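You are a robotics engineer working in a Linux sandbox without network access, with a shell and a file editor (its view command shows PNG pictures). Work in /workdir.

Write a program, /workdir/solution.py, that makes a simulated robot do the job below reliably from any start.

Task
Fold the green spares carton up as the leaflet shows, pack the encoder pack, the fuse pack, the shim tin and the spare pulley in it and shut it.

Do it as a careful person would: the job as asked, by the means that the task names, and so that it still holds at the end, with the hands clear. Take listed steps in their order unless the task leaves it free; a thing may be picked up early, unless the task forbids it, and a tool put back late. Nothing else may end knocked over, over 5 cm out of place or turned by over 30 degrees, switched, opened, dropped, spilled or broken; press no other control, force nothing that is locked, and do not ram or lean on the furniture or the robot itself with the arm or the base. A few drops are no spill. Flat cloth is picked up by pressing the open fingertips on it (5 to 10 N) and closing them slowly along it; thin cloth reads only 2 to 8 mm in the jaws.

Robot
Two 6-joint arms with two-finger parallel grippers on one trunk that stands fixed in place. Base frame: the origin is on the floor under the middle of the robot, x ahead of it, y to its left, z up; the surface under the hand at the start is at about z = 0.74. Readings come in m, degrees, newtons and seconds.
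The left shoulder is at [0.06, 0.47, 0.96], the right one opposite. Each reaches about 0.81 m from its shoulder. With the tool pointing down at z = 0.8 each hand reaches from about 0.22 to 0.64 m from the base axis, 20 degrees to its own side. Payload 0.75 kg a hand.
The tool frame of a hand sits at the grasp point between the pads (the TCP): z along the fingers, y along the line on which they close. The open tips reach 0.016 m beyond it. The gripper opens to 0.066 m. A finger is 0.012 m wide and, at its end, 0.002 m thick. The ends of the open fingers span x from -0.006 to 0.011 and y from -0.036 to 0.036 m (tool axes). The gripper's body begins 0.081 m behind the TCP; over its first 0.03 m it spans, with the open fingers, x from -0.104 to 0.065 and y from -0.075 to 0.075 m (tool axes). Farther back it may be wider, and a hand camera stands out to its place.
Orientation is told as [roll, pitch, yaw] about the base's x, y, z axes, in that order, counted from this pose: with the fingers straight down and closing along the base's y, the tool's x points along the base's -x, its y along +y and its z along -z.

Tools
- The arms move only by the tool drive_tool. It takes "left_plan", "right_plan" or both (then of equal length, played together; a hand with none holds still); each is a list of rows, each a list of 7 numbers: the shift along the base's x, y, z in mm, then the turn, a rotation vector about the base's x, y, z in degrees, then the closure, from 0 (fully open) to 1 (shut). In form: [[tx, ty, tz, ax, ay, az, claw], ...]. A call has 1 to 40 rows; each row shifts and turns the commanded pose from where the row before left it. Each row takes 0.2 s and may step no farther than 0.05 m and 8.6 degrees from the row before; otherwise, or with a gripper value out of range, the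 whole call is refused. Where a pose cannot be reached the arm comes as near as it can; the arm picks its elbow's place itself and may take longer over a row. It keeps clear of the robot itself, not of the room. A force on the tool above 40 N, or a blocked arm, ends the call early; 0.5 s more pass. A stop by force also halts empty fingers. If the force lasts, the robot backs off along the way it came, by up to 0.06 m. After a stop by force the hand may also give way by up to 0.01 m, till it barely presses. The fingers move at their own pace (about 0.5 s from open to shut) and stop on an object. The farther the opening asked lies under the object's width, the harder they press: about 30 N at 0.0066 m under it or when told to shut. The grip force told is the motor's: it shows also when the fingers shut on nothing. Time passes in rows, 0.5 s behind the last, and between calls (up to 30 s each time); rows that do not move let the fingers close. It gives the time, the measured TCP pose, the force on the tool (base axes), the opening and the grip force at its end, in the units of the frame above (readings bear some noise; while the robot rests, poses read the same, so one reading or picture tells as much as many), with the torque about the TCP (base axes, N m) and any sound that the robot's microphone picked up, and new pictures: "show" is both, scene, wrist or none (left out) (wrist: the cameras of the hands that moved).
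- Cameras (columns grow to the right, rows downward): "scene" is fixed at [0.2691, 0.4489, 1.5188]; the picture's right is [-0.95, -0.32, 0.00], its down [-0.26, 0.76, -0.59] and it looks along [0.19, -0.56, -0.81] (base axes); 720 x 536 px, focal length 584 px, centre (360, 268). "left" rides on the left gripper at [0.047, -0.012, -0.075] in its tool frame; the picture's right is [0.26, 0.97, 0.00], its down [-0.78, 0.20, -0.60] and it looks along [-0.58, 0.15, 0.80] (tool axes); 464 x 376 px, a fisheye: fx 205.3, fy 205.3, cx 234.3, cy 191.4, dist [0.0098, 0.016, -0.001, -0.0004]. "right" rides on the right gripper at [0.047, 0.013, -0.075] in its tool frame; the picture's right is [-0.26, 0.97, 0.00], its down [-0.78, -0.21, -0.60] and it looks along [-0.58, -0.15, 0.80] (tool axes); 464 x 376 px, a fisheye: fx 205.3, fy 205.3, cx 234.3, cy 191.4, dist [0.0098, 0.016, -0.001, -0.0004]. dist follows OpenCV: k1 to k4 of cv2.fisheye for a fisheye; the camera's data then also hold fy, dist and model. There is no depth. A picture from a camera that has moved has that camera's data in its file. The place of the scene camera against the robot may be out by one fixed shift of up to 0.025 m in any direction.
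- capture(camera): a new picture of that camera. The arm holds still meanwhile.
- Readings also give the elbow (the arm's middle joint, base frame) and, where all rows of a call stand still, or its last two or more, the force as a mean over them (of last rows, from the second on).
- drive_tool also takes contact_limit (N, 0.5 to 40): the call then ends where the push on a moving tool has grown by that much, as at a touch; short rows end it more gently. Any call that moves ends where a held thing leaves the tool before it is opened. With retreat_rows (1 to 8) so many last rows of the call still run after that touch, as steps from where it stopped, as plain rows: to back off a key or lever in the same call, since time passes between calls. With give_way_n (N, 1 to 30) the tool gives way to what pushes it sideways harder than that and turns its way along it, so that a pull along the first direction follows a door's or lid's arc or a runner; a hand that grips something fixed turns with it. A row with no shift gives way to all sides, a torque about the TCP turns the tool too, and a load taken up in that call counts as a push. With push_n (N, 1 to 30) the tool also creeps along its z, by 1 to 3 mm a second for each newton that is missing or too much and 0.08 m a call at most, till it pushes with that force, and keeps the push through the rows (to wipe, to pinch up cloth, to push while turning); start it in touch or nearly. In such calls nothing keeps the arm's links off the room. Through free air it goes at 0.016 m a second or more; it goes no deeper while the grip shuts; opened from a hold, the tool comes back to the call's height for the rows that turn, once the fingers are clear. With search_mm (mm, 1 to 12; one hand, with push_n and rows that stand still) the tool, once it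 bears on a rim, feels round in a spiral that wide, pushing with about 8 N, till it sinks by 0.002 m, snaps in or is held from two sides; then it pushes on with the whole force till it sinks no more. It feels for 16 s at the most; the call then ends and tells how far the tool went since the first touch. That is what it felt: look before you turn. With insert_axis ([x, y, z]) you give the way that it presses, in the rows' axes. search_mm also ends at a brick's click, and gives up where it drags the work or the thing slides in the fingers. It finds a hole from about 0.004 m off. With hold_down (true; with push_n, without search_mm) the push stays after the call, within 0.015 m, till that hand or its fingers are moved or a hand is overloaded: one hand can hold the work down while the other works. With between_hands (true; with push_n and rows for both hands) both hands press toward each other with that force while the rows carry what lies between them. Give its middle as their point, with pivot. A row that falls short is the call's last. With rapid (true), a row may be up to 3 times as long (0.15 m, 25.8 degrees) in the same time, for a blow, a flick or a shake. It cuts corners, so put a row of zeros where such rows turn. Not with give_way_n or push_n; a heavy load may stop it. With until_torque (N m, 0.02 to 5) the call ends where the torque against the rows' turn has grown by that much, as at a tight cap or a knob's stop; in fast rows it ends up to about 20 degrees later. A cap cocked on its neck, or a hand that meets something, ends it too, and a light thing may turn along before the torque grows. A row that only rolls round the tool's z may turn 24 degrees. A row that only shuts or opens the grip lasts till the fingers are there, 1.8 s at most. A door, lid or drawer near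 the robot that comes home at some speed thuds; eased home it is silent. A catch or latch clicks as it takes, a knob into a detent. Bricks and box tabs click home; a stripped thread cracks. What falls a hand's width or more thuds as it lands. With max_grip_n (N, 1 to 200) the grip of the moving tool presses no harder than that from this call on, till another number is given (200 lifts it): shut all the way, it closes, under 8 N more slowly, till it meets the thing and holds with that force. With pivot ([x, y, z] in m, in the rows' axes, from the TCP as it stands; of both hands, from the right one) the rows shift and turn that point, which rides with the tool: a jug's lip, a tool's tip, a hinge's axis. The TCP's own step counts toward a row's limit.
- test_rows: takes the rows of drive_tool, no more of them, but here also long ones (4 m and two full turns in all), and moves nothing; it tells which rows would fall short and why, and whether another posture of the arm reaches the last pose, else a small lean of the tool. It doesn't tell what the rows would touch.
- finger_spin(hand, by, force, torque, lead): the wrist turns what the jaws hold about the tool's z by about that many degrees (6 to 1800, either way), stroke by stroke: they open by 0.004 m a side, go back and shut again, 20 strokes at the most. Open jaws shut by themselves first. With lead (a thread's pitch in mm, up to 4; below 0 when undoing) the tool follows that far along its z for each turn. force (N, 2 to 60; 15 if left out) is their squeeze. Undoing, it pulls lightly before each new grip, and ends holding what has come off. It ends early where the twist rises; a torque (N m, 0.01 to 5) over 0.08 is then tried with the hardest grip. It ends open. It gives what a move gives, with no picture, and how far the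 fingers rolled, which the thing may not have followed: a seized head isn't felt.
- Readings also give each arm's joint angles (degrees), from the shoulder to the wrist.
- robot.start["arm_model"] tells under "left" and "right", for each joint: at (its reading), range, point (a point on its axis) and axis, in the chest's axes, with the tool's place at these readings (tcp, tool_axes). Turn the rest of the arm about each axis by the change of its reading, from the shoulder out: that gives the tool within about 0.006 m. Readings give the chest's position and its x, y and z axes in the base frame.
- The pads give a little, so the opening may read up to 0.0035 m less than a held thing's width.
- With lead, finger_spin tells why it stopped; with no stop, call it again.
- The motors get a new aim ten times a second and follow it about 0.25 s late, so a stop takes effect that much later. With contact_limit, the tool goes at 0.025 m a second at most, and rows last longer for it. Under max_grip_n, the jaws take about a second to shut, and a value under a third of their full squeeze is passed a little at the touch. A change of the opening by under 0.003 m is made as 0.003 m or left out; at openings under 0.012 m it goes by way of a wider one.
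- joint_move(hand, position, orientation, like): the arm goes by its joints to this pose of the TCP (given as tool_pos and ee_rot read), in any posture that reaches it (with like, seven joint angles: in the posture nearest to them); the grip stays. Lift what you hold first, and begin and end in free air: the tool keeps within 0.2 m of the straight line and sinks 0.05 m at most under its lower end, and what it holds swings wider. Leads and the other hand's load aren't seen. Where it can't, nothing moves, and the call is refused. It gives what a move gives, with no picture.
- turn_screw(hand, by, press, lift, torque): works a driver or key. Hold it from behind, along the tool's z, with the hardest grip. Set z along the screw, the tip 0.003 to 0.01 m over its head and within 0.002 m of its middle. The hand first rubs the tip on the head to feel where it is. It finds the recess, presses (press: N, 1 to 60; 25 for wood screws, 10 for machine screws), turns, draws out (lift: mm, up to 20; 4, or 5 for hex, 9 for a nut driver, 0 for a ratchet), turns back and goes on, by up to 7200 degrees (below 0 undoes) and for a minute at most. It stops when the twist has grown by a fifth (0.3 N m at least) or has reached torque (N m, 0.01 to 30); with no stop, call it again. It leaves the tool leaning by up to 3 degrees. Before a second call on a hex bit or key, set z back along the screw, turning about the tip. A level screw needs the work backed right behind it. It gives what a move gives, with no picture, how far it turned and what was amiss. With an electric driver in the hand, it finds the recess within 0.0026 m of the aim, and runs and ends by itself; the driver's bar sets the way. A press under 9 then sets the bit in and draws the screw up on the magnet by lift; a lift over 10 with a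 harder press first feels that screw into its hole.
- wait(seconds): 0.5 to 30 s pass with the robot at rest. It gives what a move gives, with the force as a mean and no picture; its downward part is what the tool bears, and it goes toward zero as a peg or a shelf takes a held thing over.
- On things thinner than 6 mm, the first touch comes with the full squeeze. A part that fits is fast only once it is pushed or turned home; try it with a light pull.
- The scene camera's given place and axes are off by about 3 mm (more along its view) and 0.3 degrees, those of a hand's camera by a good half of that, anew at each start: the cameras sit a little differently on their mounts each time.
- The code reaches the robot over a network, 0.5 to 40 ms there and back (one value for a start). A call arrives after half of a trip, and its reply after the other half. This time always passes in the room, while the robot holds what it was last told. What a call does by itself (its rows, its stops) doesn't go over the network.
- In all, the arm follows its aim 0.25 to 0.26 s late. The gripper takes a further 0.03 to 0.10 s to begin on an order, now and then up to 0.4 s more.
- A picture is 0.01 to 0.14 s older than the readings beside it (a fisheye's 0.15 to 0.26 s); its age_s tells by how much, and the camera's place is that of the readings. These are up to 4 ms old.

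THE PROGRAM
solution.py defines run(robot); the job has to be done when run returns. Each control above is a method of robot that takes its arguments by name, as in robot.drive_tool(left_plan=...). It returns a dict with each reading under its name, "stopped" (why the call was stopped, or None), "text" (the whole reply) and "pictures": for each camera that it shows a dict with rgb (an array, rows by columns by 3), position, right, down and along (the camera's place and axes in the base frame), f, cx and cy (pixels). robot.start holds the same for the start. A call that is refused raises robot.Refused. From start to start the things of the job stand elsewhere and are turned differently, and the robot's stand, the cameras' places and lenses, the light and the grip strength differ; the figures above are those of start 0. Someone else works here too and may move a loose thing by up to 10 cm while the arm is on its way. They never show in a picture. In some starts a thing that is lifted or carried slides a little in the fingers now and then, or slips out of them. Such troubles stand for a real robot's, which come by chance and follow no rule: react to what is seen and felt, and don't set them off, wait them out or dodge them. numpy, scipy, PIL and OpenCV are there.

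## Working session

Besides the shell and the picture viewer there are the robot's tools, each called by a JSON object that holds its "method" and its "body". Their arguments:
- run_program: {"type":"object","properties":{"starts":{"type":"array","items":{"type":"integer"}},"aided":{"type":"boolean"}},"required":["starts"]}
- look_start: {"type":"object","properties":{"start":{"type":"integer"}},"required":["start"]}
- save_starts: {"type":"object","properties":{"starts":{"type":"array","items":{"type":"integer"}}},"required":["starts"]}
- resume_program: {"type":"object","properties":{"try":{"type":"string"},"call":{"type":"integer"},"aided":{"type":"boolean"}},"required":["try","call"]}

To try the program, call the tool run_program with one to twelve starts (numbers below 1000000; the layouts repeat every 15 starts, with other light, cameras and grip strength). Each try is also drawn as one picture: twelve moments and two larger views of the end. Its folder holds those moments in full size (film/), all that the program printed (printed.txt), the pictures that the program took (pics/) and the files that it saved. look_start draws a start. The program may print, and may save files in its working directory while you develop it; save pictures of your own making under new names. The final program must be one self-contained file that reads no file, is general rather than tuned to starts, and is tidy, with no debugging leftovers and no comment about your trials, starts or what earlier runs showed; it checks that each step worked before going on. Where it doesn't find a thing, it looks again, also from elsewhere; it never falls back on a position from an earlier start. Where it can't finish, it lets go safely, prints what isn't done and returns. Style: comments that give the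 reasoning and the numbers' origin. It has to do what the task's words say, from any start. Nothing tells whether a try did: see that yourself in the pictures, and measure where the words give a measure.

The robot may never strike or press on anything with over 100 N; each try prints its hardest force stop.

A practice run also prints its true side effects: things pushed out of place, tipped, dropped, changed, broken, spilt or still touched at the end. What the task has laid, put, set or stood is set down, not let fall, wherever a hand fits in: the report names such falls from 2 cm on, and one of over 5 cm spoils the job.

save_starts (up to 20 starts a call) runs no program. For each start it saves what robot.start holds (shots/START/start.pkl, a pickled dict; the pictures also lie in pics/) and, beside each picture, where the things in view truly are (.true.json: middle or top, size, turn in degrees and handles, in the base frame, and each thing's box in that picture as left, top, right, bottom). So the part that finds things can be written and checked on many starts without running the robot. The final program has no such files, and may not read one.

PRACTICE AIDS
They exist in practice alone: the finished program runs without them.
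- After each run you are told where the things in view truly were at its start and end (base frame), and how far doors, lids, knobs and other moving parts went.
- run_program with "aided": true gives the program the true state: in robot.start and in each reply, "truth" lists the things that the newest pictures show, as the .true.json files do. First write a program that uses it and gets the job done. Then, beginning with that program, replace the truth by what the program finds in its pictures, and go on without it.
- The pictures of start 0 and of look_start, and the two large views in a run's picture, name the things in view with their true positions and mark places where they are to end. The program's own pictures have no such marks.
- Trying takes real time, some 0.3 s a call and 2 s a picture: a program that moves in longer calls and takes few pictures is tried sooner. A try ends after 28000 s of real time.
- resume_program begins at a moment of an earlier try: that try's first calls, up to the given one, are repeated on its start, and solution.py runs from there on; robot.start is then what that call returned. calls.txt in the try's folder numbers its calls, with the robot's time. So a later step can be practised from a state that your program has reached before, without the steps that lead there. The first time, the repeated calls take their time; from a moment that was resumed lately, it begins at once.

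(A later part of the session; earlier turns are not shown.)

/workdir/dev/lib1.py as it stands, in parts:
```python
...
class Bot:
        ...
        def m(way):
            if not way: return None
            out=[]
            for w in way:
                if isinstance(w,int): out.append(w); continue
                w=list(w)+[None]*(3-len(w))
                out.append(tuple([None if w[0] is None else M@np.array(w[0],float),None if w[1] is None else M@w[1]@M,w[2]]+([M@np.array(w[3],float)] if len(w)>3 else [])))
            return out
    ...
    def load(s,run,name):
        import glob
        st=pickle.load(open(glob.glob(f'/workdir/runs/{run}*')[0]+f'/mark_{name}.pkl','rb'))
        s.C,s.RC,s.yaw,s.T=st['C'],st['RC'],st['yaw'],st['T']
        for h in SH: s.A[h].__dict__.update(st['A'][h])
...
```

View /tmp/m.png

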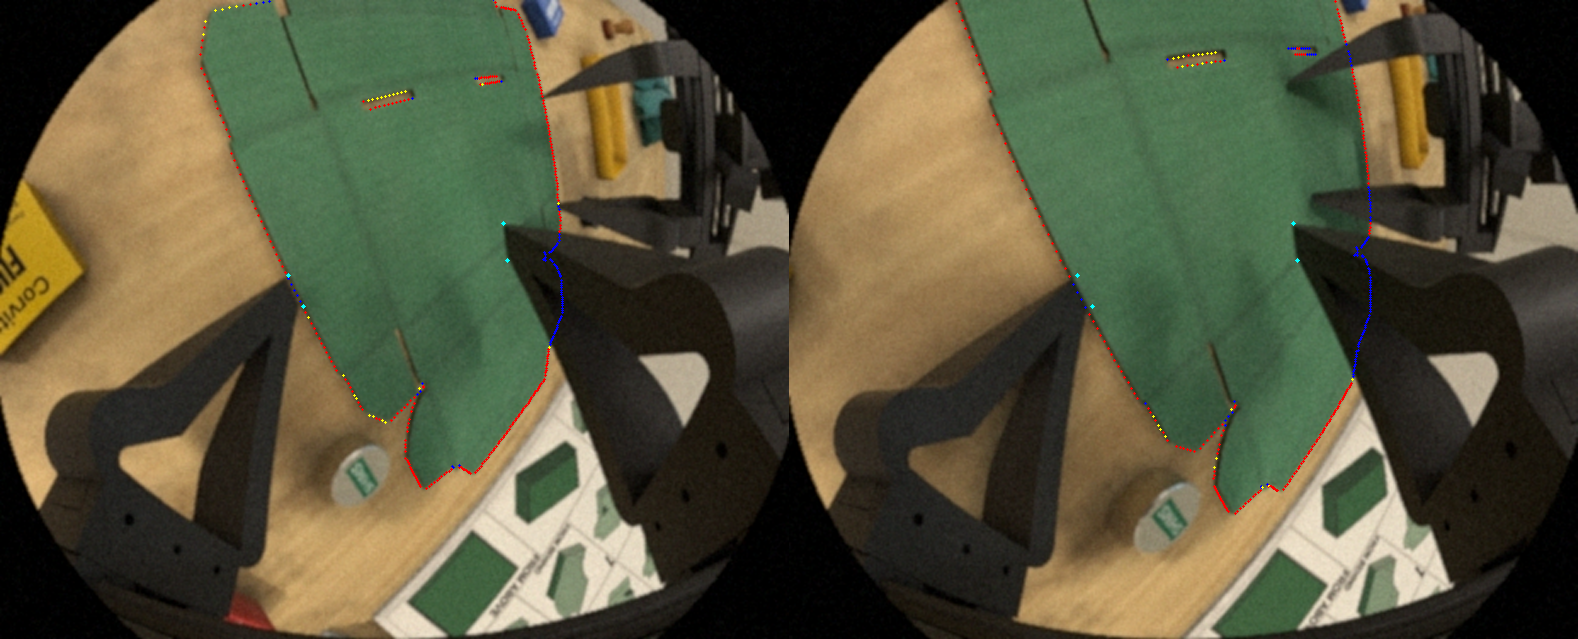

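```bash
cd /workdir; ls; cat dev/lib1.py
```

```text
dev
pics
runs
shots
solution.py
start0
import numpy as np, pickle, cv2
from scipy.spatial.transform import Rotation as Rot
np.set_printoptions(precision=1,suppress=True,linewidth=200)
OUT=[]
def log(*a): OUT.append(' '.join(str(x) for x in a))
R0=np.diag([-1.,1,-1])
def rx(a): c,s=np.cos(np.radians(a)),np.sin(np.radians(a)); return np.array([[1,0,0],[0,c,-s],[0,s,c]])
def ry(a): c,s=np.cos(np.radians(a)),np.sin(np.radians(a)); return np.array([[c,0,s],[0,1,0],[-s,0,c]])
def rz(a): c,s=np.cos(np.radians(a)),np.sin(np.radians(a)); return np.array([[c,-s,0],[s,c,0],[0,0,1]])
def rv(R): return np.degrees(Rot.from_matrix(R).as_rotvec())
def vr(v): return Rot.from_rotvec(np.radians(v)).as_matrix()
def sind(a): return np.sin(np.radians(a))
def cosd(a): return np.cos(np.radians(a))
SH={'left':np.array([60.,470,960]),'right':np.array([60.,-470,960])}
SG={'left':-1,'right':1}
def fk(h,q):
    g=SG[h]; A=rz(g*q[0]); B=A@ry(q[1]); C=B@ry(q[2]); R=C@rz(g*q[3])@ry(q[4])@rz(g*q[5])
    return SH[h]+B@[60,0,300]+C@[0,0,300]+R@[0,0,200],R
def ik(h,p,R,near=None):
    g=SG[h]; w=np.array(p)-R@[0,0,200]-SH[h]
    a=np.arctan2(w[1],w[0]); r=np.hypot(w[0],w[1]); d=np.linalg.norm(w); L1=np.hypot(60,300); L2=300
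    c=(d*d-L1*L1-L2*L2)/(2*L1*L2); e=np.arccos(np.clip(c,-1,1)); o=np.arctan2(60,300)
    q2=np.arctan2(r,w[2])-np.arctan2(L2*np.sin(e),L1+L2*np.cos(e))-o; q3=e+o
    M=(rz(np.degrees(a))@ry(np.degrees(q2+q3))).T@R
    q5=np.arccos(np.clip(M[2,2],-1,1)); q4=np.arctan2(M[1,2],M[0,2]); q6=np.arctan2(M[2,1],-M[2,0])
    q=np.degrees([g*a,q2,q3,g*q4,q5,g*q6])
    if near is not None:
        alt=q*[1,1,1,1,-1,1]+[0,0,0,180,0,180]
        q,alt=[near+(x-near+180)%360-180 for x in (q,alt)]
        if abs(alt-near).sum()<abs(q-near).sum(): q=alt
    return q
def jq(r,h): return np.array(r[h+'_joint angles'])[[0,1,3,4,5,6]]
DELTA=np.array([.13,.65,.42,.15,.25,.1])
KP=np.array([67,270,210,40,110,10.])
class Arm:
    def __init__(s,b,h):
        s.b=b; s.h=h; s.cmd=b.pose(h); s.des=b.pose(h); s.claw=float(np.clip(1-b.last[h+'_width']/0.066,0,1))
        s.bias=np.zeros(6); s.dirn=np.zeros(6); s.tip=np.array([0,0,16.]); s.err=np.zeros(3); s.Rerr=np.eye(3); s.q=jq(b.last,h); s.F=np.zeros(3)
    def tcp(s,p,R):
        Rw=s.b.RC@R@R0; return s.b.W(p)-Rw@s.tip-s.err, s.Rerr.T@Rw
    def at(s,pose=None):
        p,R=pose or s.b.pose(s.h); R=s.Rerr@R
        return s.b.L(p+s.err+R@s.tip), s.b.RC.T@R@R0.T
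    def plan(s,way,step,turn):
        p,R=s.at(s.des); c=s.claw; F=s.F; path=[]
        for w in way:
            if isinstance(w,int): path+=[(p,R,c,F)]*w; continue
            P=p if w[0] is None else np.array(w[0],float); Q=R if len(w)<2 or w[1] is None else w[1]
            if len(w)>2 and w[2] is not None: c=w[2]
            G=np.array(w[3],float) if len(w)>3 else np.zeros(3)
            a=rv(Q@R.T); n=max(1,int(np.ceil(max(np.linalg.norm(P-p)/step,np.linalg.norm(a)/turn,np.linalg.norm(G-F)/5)-1e-6)))
            path+=[(p+(P-p)*k/n,vr(a*k/n)@R,c,F+(G-F)*k/n) for k in range(1,n+1)]; p,R,F=P,Q,G
        out=[]; q=ik(s.h,*s.des,near=s.q); d=s.dirn.copy(); cp,cR=s.cmd
        for p,R,c,F in path:
            des=s.tcp(p,R); q2=ik(s.h,*des,near=q); d=np.clip(d+(q2-q)/0.1,-1,1); q=q2
            if q[2]<14: log('!! reach',s.h,p)
            Fw=s.b.RC@F; dq=np.degrees(jac(s.h,q).T@np.r_[Fw,np.cross(des[1]@s.tip/1000,Fw)]/KP)
            P,Q=fk(s.h,q-s.bias+DELTA*d+dq)
            k=max(np.linalg.norm(P-cp)/48,np.linalg.norm(rv(Q@cR.T))/8.4)
            if k>1: P,Q=cp+(P-cp)/k,vr(rv(Q@cR.T)/k)@cR
            out.append(([float(x) for x in np.r_[P-cp,rv(Q@cR.T),c]],des,(P,Q),d,q,F)); cp,cR=P,Q
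        return out
class Bot:
    def __init__(s,robot):
        s.r=robot; s.last=robot.start; s.log=[]; s.T={}; s.D=[]
        s.take(robot.start); s.A={h:Arm(s,h) for h in SH}
    def take(s,r):
        if 'left_tool_pos' in r: s.last=r
        s.new=set()
        for t in r.get('truth') or []:
            n=t['name'].replace('green spares carton','c'); s.T[n]=t; s.new.add(n)
        return r
    def pose(s,h):
        return np.array(s.last[h+'_tool_pos'])*1000, Rot.from_euler('xyz',s.last[h+'_ee_rot'],degrees=True).as_matrix()@R0
    def frame(s):
        c=np.array(s.T['c']['centre'])*1000; a=s.T['c']['yaw']+90
        s.C=np.array([c[0],c[1],740.]); s.RC=rz(a); s.yaw=a
    def W(s,p): return s.C+s.RC@np.array(p,float)
    def L(s,p): return s.RC.T@(np.array(p,float)-s.C)
    def go(s,left=None,right=None,step=25,turn=6,tag='',free=False,**kw):
        P={h:s.A[h].plan(w,step,turn) for h,w in (('left',left),('right',right)) if w}
        n=max(len(v) for v in P.values())
        for h in P: P[h]+=[([0]*6+[P[h][-1][0][6]],)+P[h][-1][1:]]*(n-len(P[h]))
        for i in range(0,n,40):
            r=s.take(s.r.drive_tool(**{h+'_plan':[row[0] for row in v[i:i+40]] for h,v in P.items()},**kw))
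            for h,v in P.items():
                a=s.A[h]; row,a.des,a.cmd,a.dirn,a.q,a.F=v[i:i+40][-1]; a.claw=row[6]
                if r['stopped']: a.cmd=a.des=s.pose(h); a.q=jq(r,h)
                s.D.append(dict(h=h,tag=tag,free=free,qc=ik(h,*a.cmd,near=a.q),qd=a.q,q=ik(h,*s.pose(h),near=a.q),d=a.dirn,F=r[h+'_force'],M=r[h+'_moment'],stop=r['stopped']))
            if r['stopped']: break
        s.say(tag,P.keys(),r)
        if free and not r['stopped']:
            for h in P: a=s.A[h]; e=ik(h,*s.pose(h),near=a.q)-a.q; a.bias=a.bias+0.5*np.clip(e,-1,1)*(abs(e).max()<4)
        return r
    def side(s,g):
        s.g=g; s.N='left' if g>0 else 'right'; s.Fh='right' if g>0 else 'left'
    def tip(s,near=None,far=None):
        for h,t in ((s.N,near),(s.Fh,far)):
            if t is not None: s.A[h].tip=np.array(t,float)*[1,s.g,1]
    def at(s,h):
        return s.A[h].at()[0]*[1,s.g,1]
    def mv(s,near=None,far=None,**kw):
        M=np.diag([1.,s.g,1])
        def m(way):
            if not way: return None
            out=[]
            for w in way:
                if isinstance(w,int): out.append(w); continue
                w=list(w)+[None]*(3-len(w))
                out.append(tuple([None if w[0] is None else M@np.array(w[0],float),None if w[1] is None else M@w[1]@M,w[2]]+([M@np.array(w[3],float)] if len(w)>3 else [])))
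            return out
        return s.go(**{s.N:m(near),s.Fh:m(far)},**kw)
    def say(s,tag,hs,r):
        t=f"[{r['t']:.1f}] {tag}"
        for h in hs:
            a=s.A[h]; p,R=a.at(); pd,Rd=a.at(a.des)
            t+=f" {h[0].upper()} p{p} e{p-pd} F{(s.RC.T@np.array(r[h+'_force'])).round()} w{r[h+'_width']*1000:.0f}"
        extra=[l for l in r['text'].split('\n') if not l.startswith(('t:','left_','right_','chest','left joints allow','right joints allow'))]
        log(t,*[e[:110] for e in extra if not e.startswith('stops so')])
    def snap(s,cams=('scene',),tag=''):
        new=set()
        for c in cams:
            r=s.take(s.r.capture(camera=c)); new|=s.new
            s.log.append(dict(tag=tag,cam=c,pic=r['pictures'][c],truth=r.get('truth'),read={k:v for k,v in s.last.items() if k not in('pictures','truth','text','arm_model')}))
        s.new=new; s.state(f'#{len(s.log)-1} '+tag); return r['pictures'][c]
    def state(s,tag=''):
        t=s.T['c']
        log('   >>',tag,'c',s.L(np.array(t['centre'])*1000),round(t['yaw']+90-s.yaw),'tilt',t['tilt'],'' if 'c' in s.new else '(old)',' '.join(f"{''.join(w[0] for w in n.split()[1:])}={v['now']:.0f}" for n,v in s.T.items() if 'moves' in v and n in s.new and abs(v['now'])>=0.5))
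    def calib(s,h):
        p=s.snap([h],'calib'); x,good,r,mm,a=fit(p,s.C,s.RC); tp=s.pose(h)[0]; cp=p['position']*1000
        a=s.A[h]; a.err=cp+x[:3]+vr(x[3:])@(tp-cp)-tp; a.Rerr=vr(x[3:]); log('   calib',h,a.err,x[3:],good.sum())
    def mark(s,name):
        s.take(s.r.wait(seconds=0.5))
        st=dict(C=s.C,RC=s.RC,yaw=s.yaw,T=s.T,A={h:{k:v for k,v in a.__dict__.items() if k!='b'} for h,a in s.A.items()})
        pickle.dump(st,open(f'mark_{name}.pkl','wb')); log('MARK',name,s.last['t'])
    def load(s,run,name):
        import glob
        st=pickle.load(open(glob.glob(f'/workdir/runs/{run}*')[0]+f'/mark_{name}.pkl','rb'))
        s.C,s.RC,s.yaw,s.T=st['C'],st['RC'],st['yaw'],st['T']
        for h in SH: s.A[h].__dict__.update(st['A'][h])
    def save(s):
        pickle.dump(s.log,open('log.pkl','wb')); pickle.dump(s.D,open('D.pkl','wb')); open('out.txt','w').write('\n'.join(OUT)+'\n')
def run(robot):
    b=Bot(robot)
    if robot.start['t']<0.01: b.frame()
    try: main(b)
    finally: b.save()
def jac(h,q):
    p,R=fk(h,q); J=np.zeros((6,6))
    for j in range(6):
        p2,R2=fk(h,q+np.eye(6)[j]*0.01); J[:3,j]=(p2-p)/1000/np.radians(0.01); J[3:,j]=rv(R2@R.T)/0.01
    return J
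```

```bash
cd /workdir; cat dev/vis0.py; cat dev/e5.py; cat dev/b.sh dev/o.sh dev/mont.py; ls dev runs 2>/dev/null
```

```text
import numpy as np, cv2
from scipy.spatial.transform import Rotation as Rot
def mir(p): return [(u,-v) for u,v in p][::-1]
def sym(p): return p+mir(p)
side=[(-58.2,91.5),(58.2,91.5),(58.2,135.3),(-58.2,135.3)]
fe=[(-58.2,94.6),(-58.2,133.3),(-95,133.3),(-114.2,124.3),(-114.2,94.6)]
be=[(58.2,94.6),(108.2,94.6),(108.2,124.3),(90,133.3),(58.2,133.3)]
wing=[(110.5,87.3),(210.9,87.3),(197.3,123.5),(149.5,123.5),(135,116.2),(122,107.3),(114,98.3)]
# name: parent, hinge point, axis, polygon
PAN={'base':(None,None,None,sym([(-61.5,91.5),(61.5,91.5)])),
'ls':('base',(0,91.5),(1,0),side),'rs':('base',(0,-91.5),(-1,0),mir(side)),
'lfe':('ls',(-58.2,0),(0,1),fe),'rfe':('rs',(-58.2,0),(0,1),mir(fe)),
'lbe':('ls',(58.2,0),(0,-1),be),'rbe':('rs',(58.2,0),(0,-1),mir(be)),
'fw':('base',(-61.5,0),(0,1),sym([(-104.5,93),(-61.5,93)])),
'wt':('fw',(-104.5,0),(0,1),sym([(-111.4,89.3),(-104.5,89.3)])),
'iw':('wt',(-111.4,0),(0,1),sym([(-152.8,32),(-156.1,34),(-156.1,68),(-152.8,70),(-152.8,87.7),(-111.4,89.3)])),
'bw':('base',(61.5,0),(0,-1),sym([(61.5,91.8),(104.8,91.8)])),
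'l':('bw',(104.8,0),(0,-1),sym([(104.8,88.7),(218,88.7)])),
'llw':('l',(0,87.3),(1,0),wing),'rlw':('l',(0,-87.3),(-1,0),mir(wing)),
'tf':('l',(218,0),(0,-1),sym([(218,83.2),(252.8,72)]))}
def project(p,P):
    d=P-p['position']*1000; x,y,z=d@p['right'],d@p['down'],d@p['along']
    if p.get('model')=='fisheye':
        r=np.hypot(x,y)+1e-9; t=np.arctan2(r,z); k=p['dist']; t2=t*t
        s=t*(1+t2*(k[0]+t2*(k[1]+t2*(k[2]+t2*k[3]))))/r
    else: s=1/z
    return np.stack([x*s*p['f']+p['cx'],y*s*p['f']+p['cy']],-1)
def moved(p,x):
    R=Rot.from_rotvec(np.radians(x[3:])).as_matrix(); q=dict(p)
    q['position']=p['position']+x[:3]/1000
    for k in ('right','down','along'): q[k]=R@p[k]
    return q
def outline(step=4):
    m=np.zeros((1400,2200),'u1')
    for n,(a,b,c,poly) in PAN.items(): cv2.fillPoly(m,[np.round((np.array(poly)+[200,175])*4).astype('i4')],1)
    m=cv2.morphologyEx(m,cv2.MORPH_CLOSE,np.ones((21,21)))
    P=[];N=[];I=[]
    for n,(a,b,c,poly) in PAN.items():
        poly=np.array(poly,float); ar=np.sum(poly[:,0]*np.roll(poly[:,1],-1)-poly[:,1]*np.roll(poly[:,0],-1))
        for i in range(len(poly)):
            A,B=poly[i],poly[(i+1)%len(poly)]; L=np.linalg.norm(B-A); t=(B-A)/L; nr=np.array([t[1],-t[0]])*np.sign(ar)
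            for s in np.arange(2.5,L-2,step):
                q=A+t*s; k=np.round((q+nr*2+[200,175])*4).astype(int)
                if not m[k[1],k[0]]: P.append(q);N.append(nr);I.append((n,i))
    for g in (1,-1):
        for v in np.arange(35,68,step):
            P+=[(-57.7,g*v),(-53,g*v)]; N+=[(1,0),(-1,0)]; I+=[('slot',0),('slot',1)]
    return np.array(P,float),np.array(N,float),I
OP,ON,OI=outline(3)
def fit(p,C,RC,prior=(30,30,30,8,8,8),ranges=(25,15,8,4,3,3)):
    im=p['rgb'].astype('f4'); s=im.sum(2)+30; g=(im[...,1]-im[...,0])/s; 
    lin=im[...,0]
    x=np.zeros(6); N3=np.c_[ON,0*ON[:,0]]@RC.T
    for rg in ranges:
        cam=moved(p,x); P=np.c_[OP,0*OP[:,0]]@RC.T+C
        P[:,2]+=np.where(((cam['position']*1000-P)*N3).sum(1)>0,0,3)
        a=project(cam,P); t=project(cam,P+np.cross(N3,[0,0,1]))-a; n=np.c_[t[:,1],-t[:,0]]; n/=np.linalg.norm(n,axis=1)[:,None]
        n*=np.sign(((project(cam,P+N3)-a)*n).sum(1))[:,None]
        o=np.arange(-rg-5,rg+5.01,0.5); S=(a[:,None]+n[:,None]*o[None,:,None]).astype('f4')
        G=cv2.remap(g,S[...,0],S[...,1],1); Lr=cv2.remap(lin,S[...,0],S[...,1],1)
        D=Lr[:,12:-8]-Lr[:,8:-12]
        ok=(np.maximum(G[:,:-20],G[:,4:-16])>0.06)&(G[:,16:-4]<-0.02)
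        D2=D*ok; k=D2.argmax(1); ii=np.arange(len(k)); good=(D2[ii,k]>15)&(k>0)&(k<D.shape[1]-1)
        kk=np.clip(k,1,D.shape[1]-2); y0,y1,y2=D[ii,kk-1],D[ii,kk],D[ii,kk+1]
        d=o[10:-10][kk]+0.5*np.clip(0.5*(y0-y2)/np.minimum(y0-2*y1+y2,-1e-3),-1,1)
        tgt=a+n*d[:,None]
        for it in range(5):
            a=project(moved(p,x),P); r=((tgt-a)*n).sum(1)
            J=np.stack([((project(moved(p,x+e*0.01),P)-a)*n).sum(1)/0.01 for e in np.eye(6)],1)
            w=good/(1+(r/(rg/4))**2)
            W=np.diag(1/np.array(prior)**2)
            x=x+np.linalg.solve(J.T@(J*w[:,None])+W,J.T@(w*r)-W@x)
    sc=((project(cam,P+N3)-project(cam,P))*n).sum(1)
    return x,good,r,r/sc,a
def arc(a,r,u=0): return (u,91.5+r*cosd(a),1.5+r*sind(a))
def push(a,r,f): return (arc(a,r),None,None,(0,-f*sind(a),f*cosd(a)))
def fold_side(b,g,dwell):
    b.side(g); N,F=b.N,b.Fh
    b.tip(near=(2,33,15),far=(2,0,16))
    H=rx(30)@rz(-90)
    b.mv(far=[((0,-40,90),H,0)],near=[((0,150,80),rx(-45),0)],free=True)
    b.mv(far=[((0,-15,50),H,0)],near=[((0,150,30),rx(-45),0)],free=True)
    b.calib(N); b.calib(F)
    b.mv(far=[((0,-15,15),)],near=[((0,145,12),)],free=True)
    b.mv(far=[((0,-15,3),None,None,(0,0,-2)),((0,-15,3),None,None,(0,0,-24))],step=5)
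    def ang(): return b.T[f'c {N} side']['now']
    b.mv(near=[((0,141,2),None,None,(0,0,-3)),1,((0,135,2),None,None,(0,-10,-4)),((0,135,2),None,None,(0,-15,-6)),2],step=10,tag='edge'); b.snap([N],'edge')
    p0=b.at(N); b.A[N].err[2]-=p0[2]-2; b.A[N].des=(b.A[N].des[0]+[0,0,p0[2]-2],b.A[N].des[1]); p0=b.at(N)
    Ft=2.5; a=0
    for i in range(10):
        t=a+9; c=a+4
        b.mv(near=[(np.array(arc(t,43.5))+p0-arc(0,43.5),None,None,(0,-13*cosd(c)-Ft*sind(c),-13*sind(c)+Ft*cosd(c)))],tag=f'z{i} Ft{Ft:.1f}'); b.snap([N],f'z{i}')
        p=b.at(N)-p0; a=np.degrees(np.arctan2(p[2],43.5+p[1])); Ft+=np.clip(0.3*(t-a-2),-1,2)
        if a>35: break
    b.mv(near=[(arc(a,43.5),),(arc(a-10,58),),((0,147,6),)],step=8); b.snap([N],'rel')
    assert ang()>8
    b.mv(near=[((0,140,2),None,None,(0,0,-2)),((0,128,3),None,None,(0,-4,0))],step=8)
    for T in dwell:
        b.mv(near=[push(a,30,2.8*min(1,a/60)) for a in np.linspace(20,122,8)],step=10,tag='fold'); b.snap([N],'fold')
        for t in T: b.r.wait(seconds=t)
        b.snap([N],f'held {T}')
        b.mv(near=[(arc(a,33),) for a in np.arange(120,40,-15)]+[((0,135,15),)],step=10,tag=f'back'); b.snap([N],f'back')
    b.mv(near=[((0,150,90),)],far=[((0,-15,3),),((0,-15,20),),((0,-40,90),)],step=15)
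def main(b):
    fold_side(b,-1,[[2],[3],[5],[10],[20],[30,10]])
    fold_side(b,1,[[30,30,30,30]])
    b.snap(['scene'])
    b.mark('sides')
#!/bin/bash
cd /workdir; cat dev/vis0.py dev/lib1.py dev/$1 > solution.py
#!/bin/bash
cd /workdir; d=$(ls -d runs/* | tail -1); echo $d; cat $d/out.txt | sed 's/\. / /g; s/\.\]/]/g; s/  */ /g; s/\[ /[/g; s/ \]/]/g; s/ tilt 0//' | tail -n +${1:-1} | grep -E "${2:-.}"; grep ' wait' $d/calls.txt | tr '\n' ';'
import sys,pickle,cv2,numpy as np,glob
# usage: mont.py run idx,idx,... [cols] [width] [gain]
run=sorted(glob.glob(f'/workdir/runs/{sys.argv[1]}*'))[-1]
L=pickle.load(open(run+'/log.pkl','rb'))
a=sys.argv[2]
idx=[i for i,e in enumerate(L) if a=='all' or e['cam']==a] if not a[0].isdigit() else [int(x) for x in a.split(',')]
cols=int(sys.argv[3]) if len(sys.argv)>3 else 3
W=int(sys.argv[4]) if len(sys.argv)>4 else 464
g=float(sys.argv[5]) if len(sys.argv)>5 else 0.7
ims=[]
for i in idx:
    e=L[i]; im=e['pic']['rgb']; im=(255*(im/255.)**g).astype('u1')
    if e['cam']=='scene' and e.get('crop',True) and e.get('truth'):
        c=[t for t in e['truth'] if t['name']=='green spares carton']
        if c:
            p=e['pic']; d=np.array(c[0]['centre'])+[0.03,0,0.03]-p['position']; z=d@p['along']
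            x=d@p['right']/z*p['f']+p['cx']; y=d@p['down']/z*p['f']+p['cy']; h=0.23/z*p['f']
            im=cv2.warpAffine(im,np.array([[W/2/h,0,W/2-x*W/2/h],[0,W/2/h,W*.405-y*W/2/h]]),(W,int(W*.81)),flags=cv2.INTER_CUBIC)
    im=cv2.resize(im,(W,int(W*.81)),interpolation=cv2.INTER_CUBIC)
    cv2.putText(im,f"{i} {e['tag']}",(4,16),0,0.55,(255,0,0),2); ims.append(im)
while len(ims)%cols: ims.append(0*ims[0])
cv2.imwrite('/tmp/m.png',np.vstack([np.hstack(ims[i:i+cols]) for i in range(0,len(ims),cols)])[:,:,::-1])
dev:
b.sh
e1.py
e2.py
e3.py
e4.py
e5.py
geo.py
lib0.py
lib1.py
mont.py
o.sh
t1.py
t2.py
t3.py
t4.py
vis0.py

runs:
002_start0
003_start13
004_start13
005_start13
006_start13
007_start13
008_start13
009_start13
010_start13
011_start13
012_start13
```

View /workdir/start0/pics/000_scene.png

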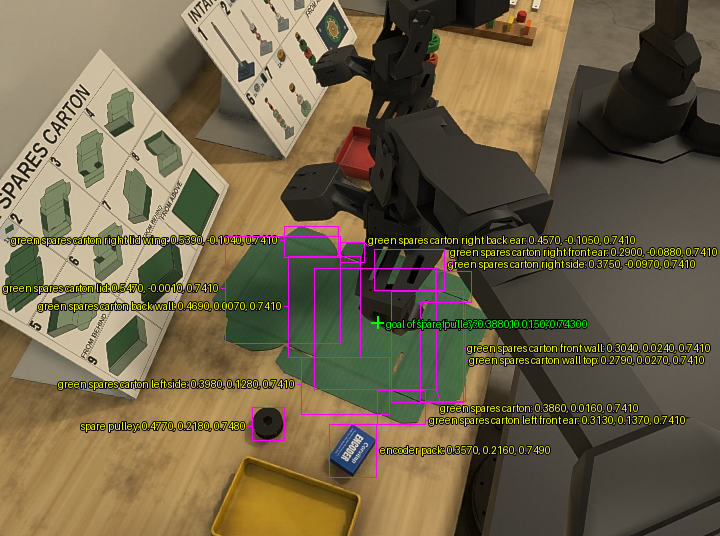

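```bash
cd /workdir; ls pics start0/pics shots/13 shots/13/* runs/012_start13; python3 -c "
import pickle
s=pickle.load(open('shots/13/start.pkl','rb'))
print(s.keys())
"; python3 - <<'E'
import json,glob
f=sorted(glob.glob('/workdir/shots/13/**/*scene*.true.json',recursive=True))[0]
T=json.load(open(f))
T=T if isinstance(T,list) else T.get('things',T)
for t in T: print(json.dumps(t)[:330])
E
```

```text
shots/13/start.pkl

pics:

runs/012_start13:
D.pkl
calls.txt
film
film.png
log.pkl
out.txt
pics
printed.txt
solution.py

shots/13:
pics
start.pkl

shots/13/pics:
000_left.json
000_left.png
000_left.true.json
000_right.json
000_right.png
000_right.true.json
000_scene.json
000_scene.png
000_scene.true.json

start0/pics:
000_left.json
000_left.png
000_right.json
000_right.png
000_scene.json
000_scene.png
dict_keys(['stopped', 'text', 't', 'left_tool_pos', 'left_ee_rot', 'left_force', 'left_moment', 'left_width', 'left_gripper_force', 'left_joint angles', 'left_elbow', 'right_tool_pos', 'right_ee_rot', 'right_force', 'right_moment', 'right_width', 'right_gripper_force', 'right_joint angles', 'right_elbow', 'chest position', 'chest axes', 'pictures', 'arm_model'])
{"name": "green spares carton", "centre": [0.401, -0.005, 0.741], "size": [0.183, 0.123, 0.003], "yaw": -90.0, "tilt": 0, "foot_top_z": [0.74, 0.743], "box": [318, 284, 458, 392]}
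{"name": "encoder pack", "centre": [0.282, 0.165, 0.749], "size": [0.054, 0.038, 0.018], "yaw": -58.0, "tilt": 0, "foot_top_z": [0.74, 0.758], "box": [425, 422, 478, 479]}
{"name": "green spares carton inside", "top": [0.403, -0.005, 0.743], "size": [0.156, 0.086], "yaw": -90.0}
{"name": "fuse pack", "centre": [0.343, -0.231, 0.749], "size": [0.05, 0.034, 0.018], "yaw": -85.0, "tilt": 0, "foot_top_z": [0.74, 0.758], "box": [465, 233, 493, 263]}
{"name": "shim tin", "centre": [0.512, -0.162, 0.749], "size": [0.04, 0.04, 0.018], "yaw": 178.0, "tilt": 0, "foot_top_z": [0.74, 0.758], "box": [341, 238, 368, 262]}
{"name": "spare pulley", "centre": [0.508, 0.212, 0.748], "size": [0.039, 0.039, 0.017], "yaw": -80.0, "tilt": 0, "foot_top_z": [0.74, 0.757], "box": [210, 405, 250, 445]}
{"name": "green spares carton left front ear", "centre": [0.315, 0.108, 0.741], "handles": [[0.294, 0.099, 0.741]], "moves": "turns", "axis": [-0.01, 1.0, 0.0], "pivot": [0.342, 0.109, 0.741], "now": -0.0, "shut_open": [90.0, 0.0], "box": [405, 392, 464, 425]}
{"name": "green spares carton left side", "centre": [0.4, 0.109, 0.741], "moves": "turns", "axis": [1.0, 0.01, 0.0], "pivot": [0.401, 0.087, 0.741], "now": 0.0, "shut_open": [90.0, 0.0], "box": [305, 367, 417, 417]}
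{"name": "green spares carton front wall", "centre": [0.318, -0.005, 0.741], "moves": "turns", "axis": [-0.01, 1.0, 0.0], "pivot": [0.34, -0.005, 0.741], "now": -0.0, "shut_open": [90.0, 0.0], "box": [419, 302, 492, 402]}
{"name": "green spares carton wall top", "centre": [0.293, -0.005, 0.741], "moves": "turns", "axis": [-0.01, 1.0, 0.0], "pivot": [0.297, -0.005, 0.741], "now": -0.0, "shut_open": [90.0, 0.0], "box": [458, 310, 495, 401]}
{"name": "green spares carton inner wall", "centre": [0.269, -0.005, 0.741], "handles": [[0.255, -0.005, 0.741]], "moves": "turns", "axis": [-0.01, 1.0, 0.0], "pivot": [0.29, -0.005, 0.741], "now": 0.0, "shut_open": [90.0, 0.0], "box": [463, 311, 527, 409]}
{"name": "green spares carton left back ear", "centre": [0.483, 0.109, 0.741], "handles": [[0.501, 0.1, 0.741]], "moves": "turns", "axis": [0.01, -1.0, 0.0], "pivot": [0.459, 0.11, 0.741], "now": 0.0, "shut_open": [90.0, 0.0], "box": [270, 359, 319, 390]}
{"name": "green spares carton right front ear", "centre": [0.316, -0.118, 0.741], "handles": [[0.296, -0.114, 0.741]], "moves": "turns", "axis": [-0.01, 1.0, 0.0], "pivot": [0.344, -0.119, 0.741], "now": -0.0, "shut_open": [90.0, 0.0], "box": [457, 285, 502, 310]}
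{"name": "green spares carton right side", "centre": [0.402, -0.118, 0.741], "moves": "turns", "axis": [-1.0, -0.01, 0.0], "pivot": [0.402, -0.096, 0.741], "now": 0.0, "shut_open": [90.0, 0.0], "box": [373, 269, 464, 301]}
{"name": "yellow tray", "centre": [0.405, 0.32, 0.752], "size": [0.16, 0.1, 0.025], "yaw": -180.0, "tilt": 0, "foot_top_z": [0.74, 0.765], "box": [166, 462, 373, 536]}
{"name": "green spares carton back wall", "centre": [0.484, -0.004, 0.741], "moves": "turns", "axis": [0.01, -1.0, 0.0], "pivot": [0.463, -0.004, 0.741], "now": -0.0, "shut_open": [90.0, 0.0], "box": [284, 278, 370, 367]}
```

```bash
cd /workdir; python3 - <<'E'
import cv2,numpy as np
ims=[cv2.resize(cv2.imread(f'shots/{i}/pics/000_scene.png'),(480,357),interpolation=cv2.INTER_AREA) for i in range(15)]
cv2.imwrite('/tmp/m.png',np.vstack([np.hstack(ims[i:i+4]+[0*ims[0]]*(4-len(ims[i:i+4]))) for i in range(0,15,4)]))
E
```

```text
(no output)
```

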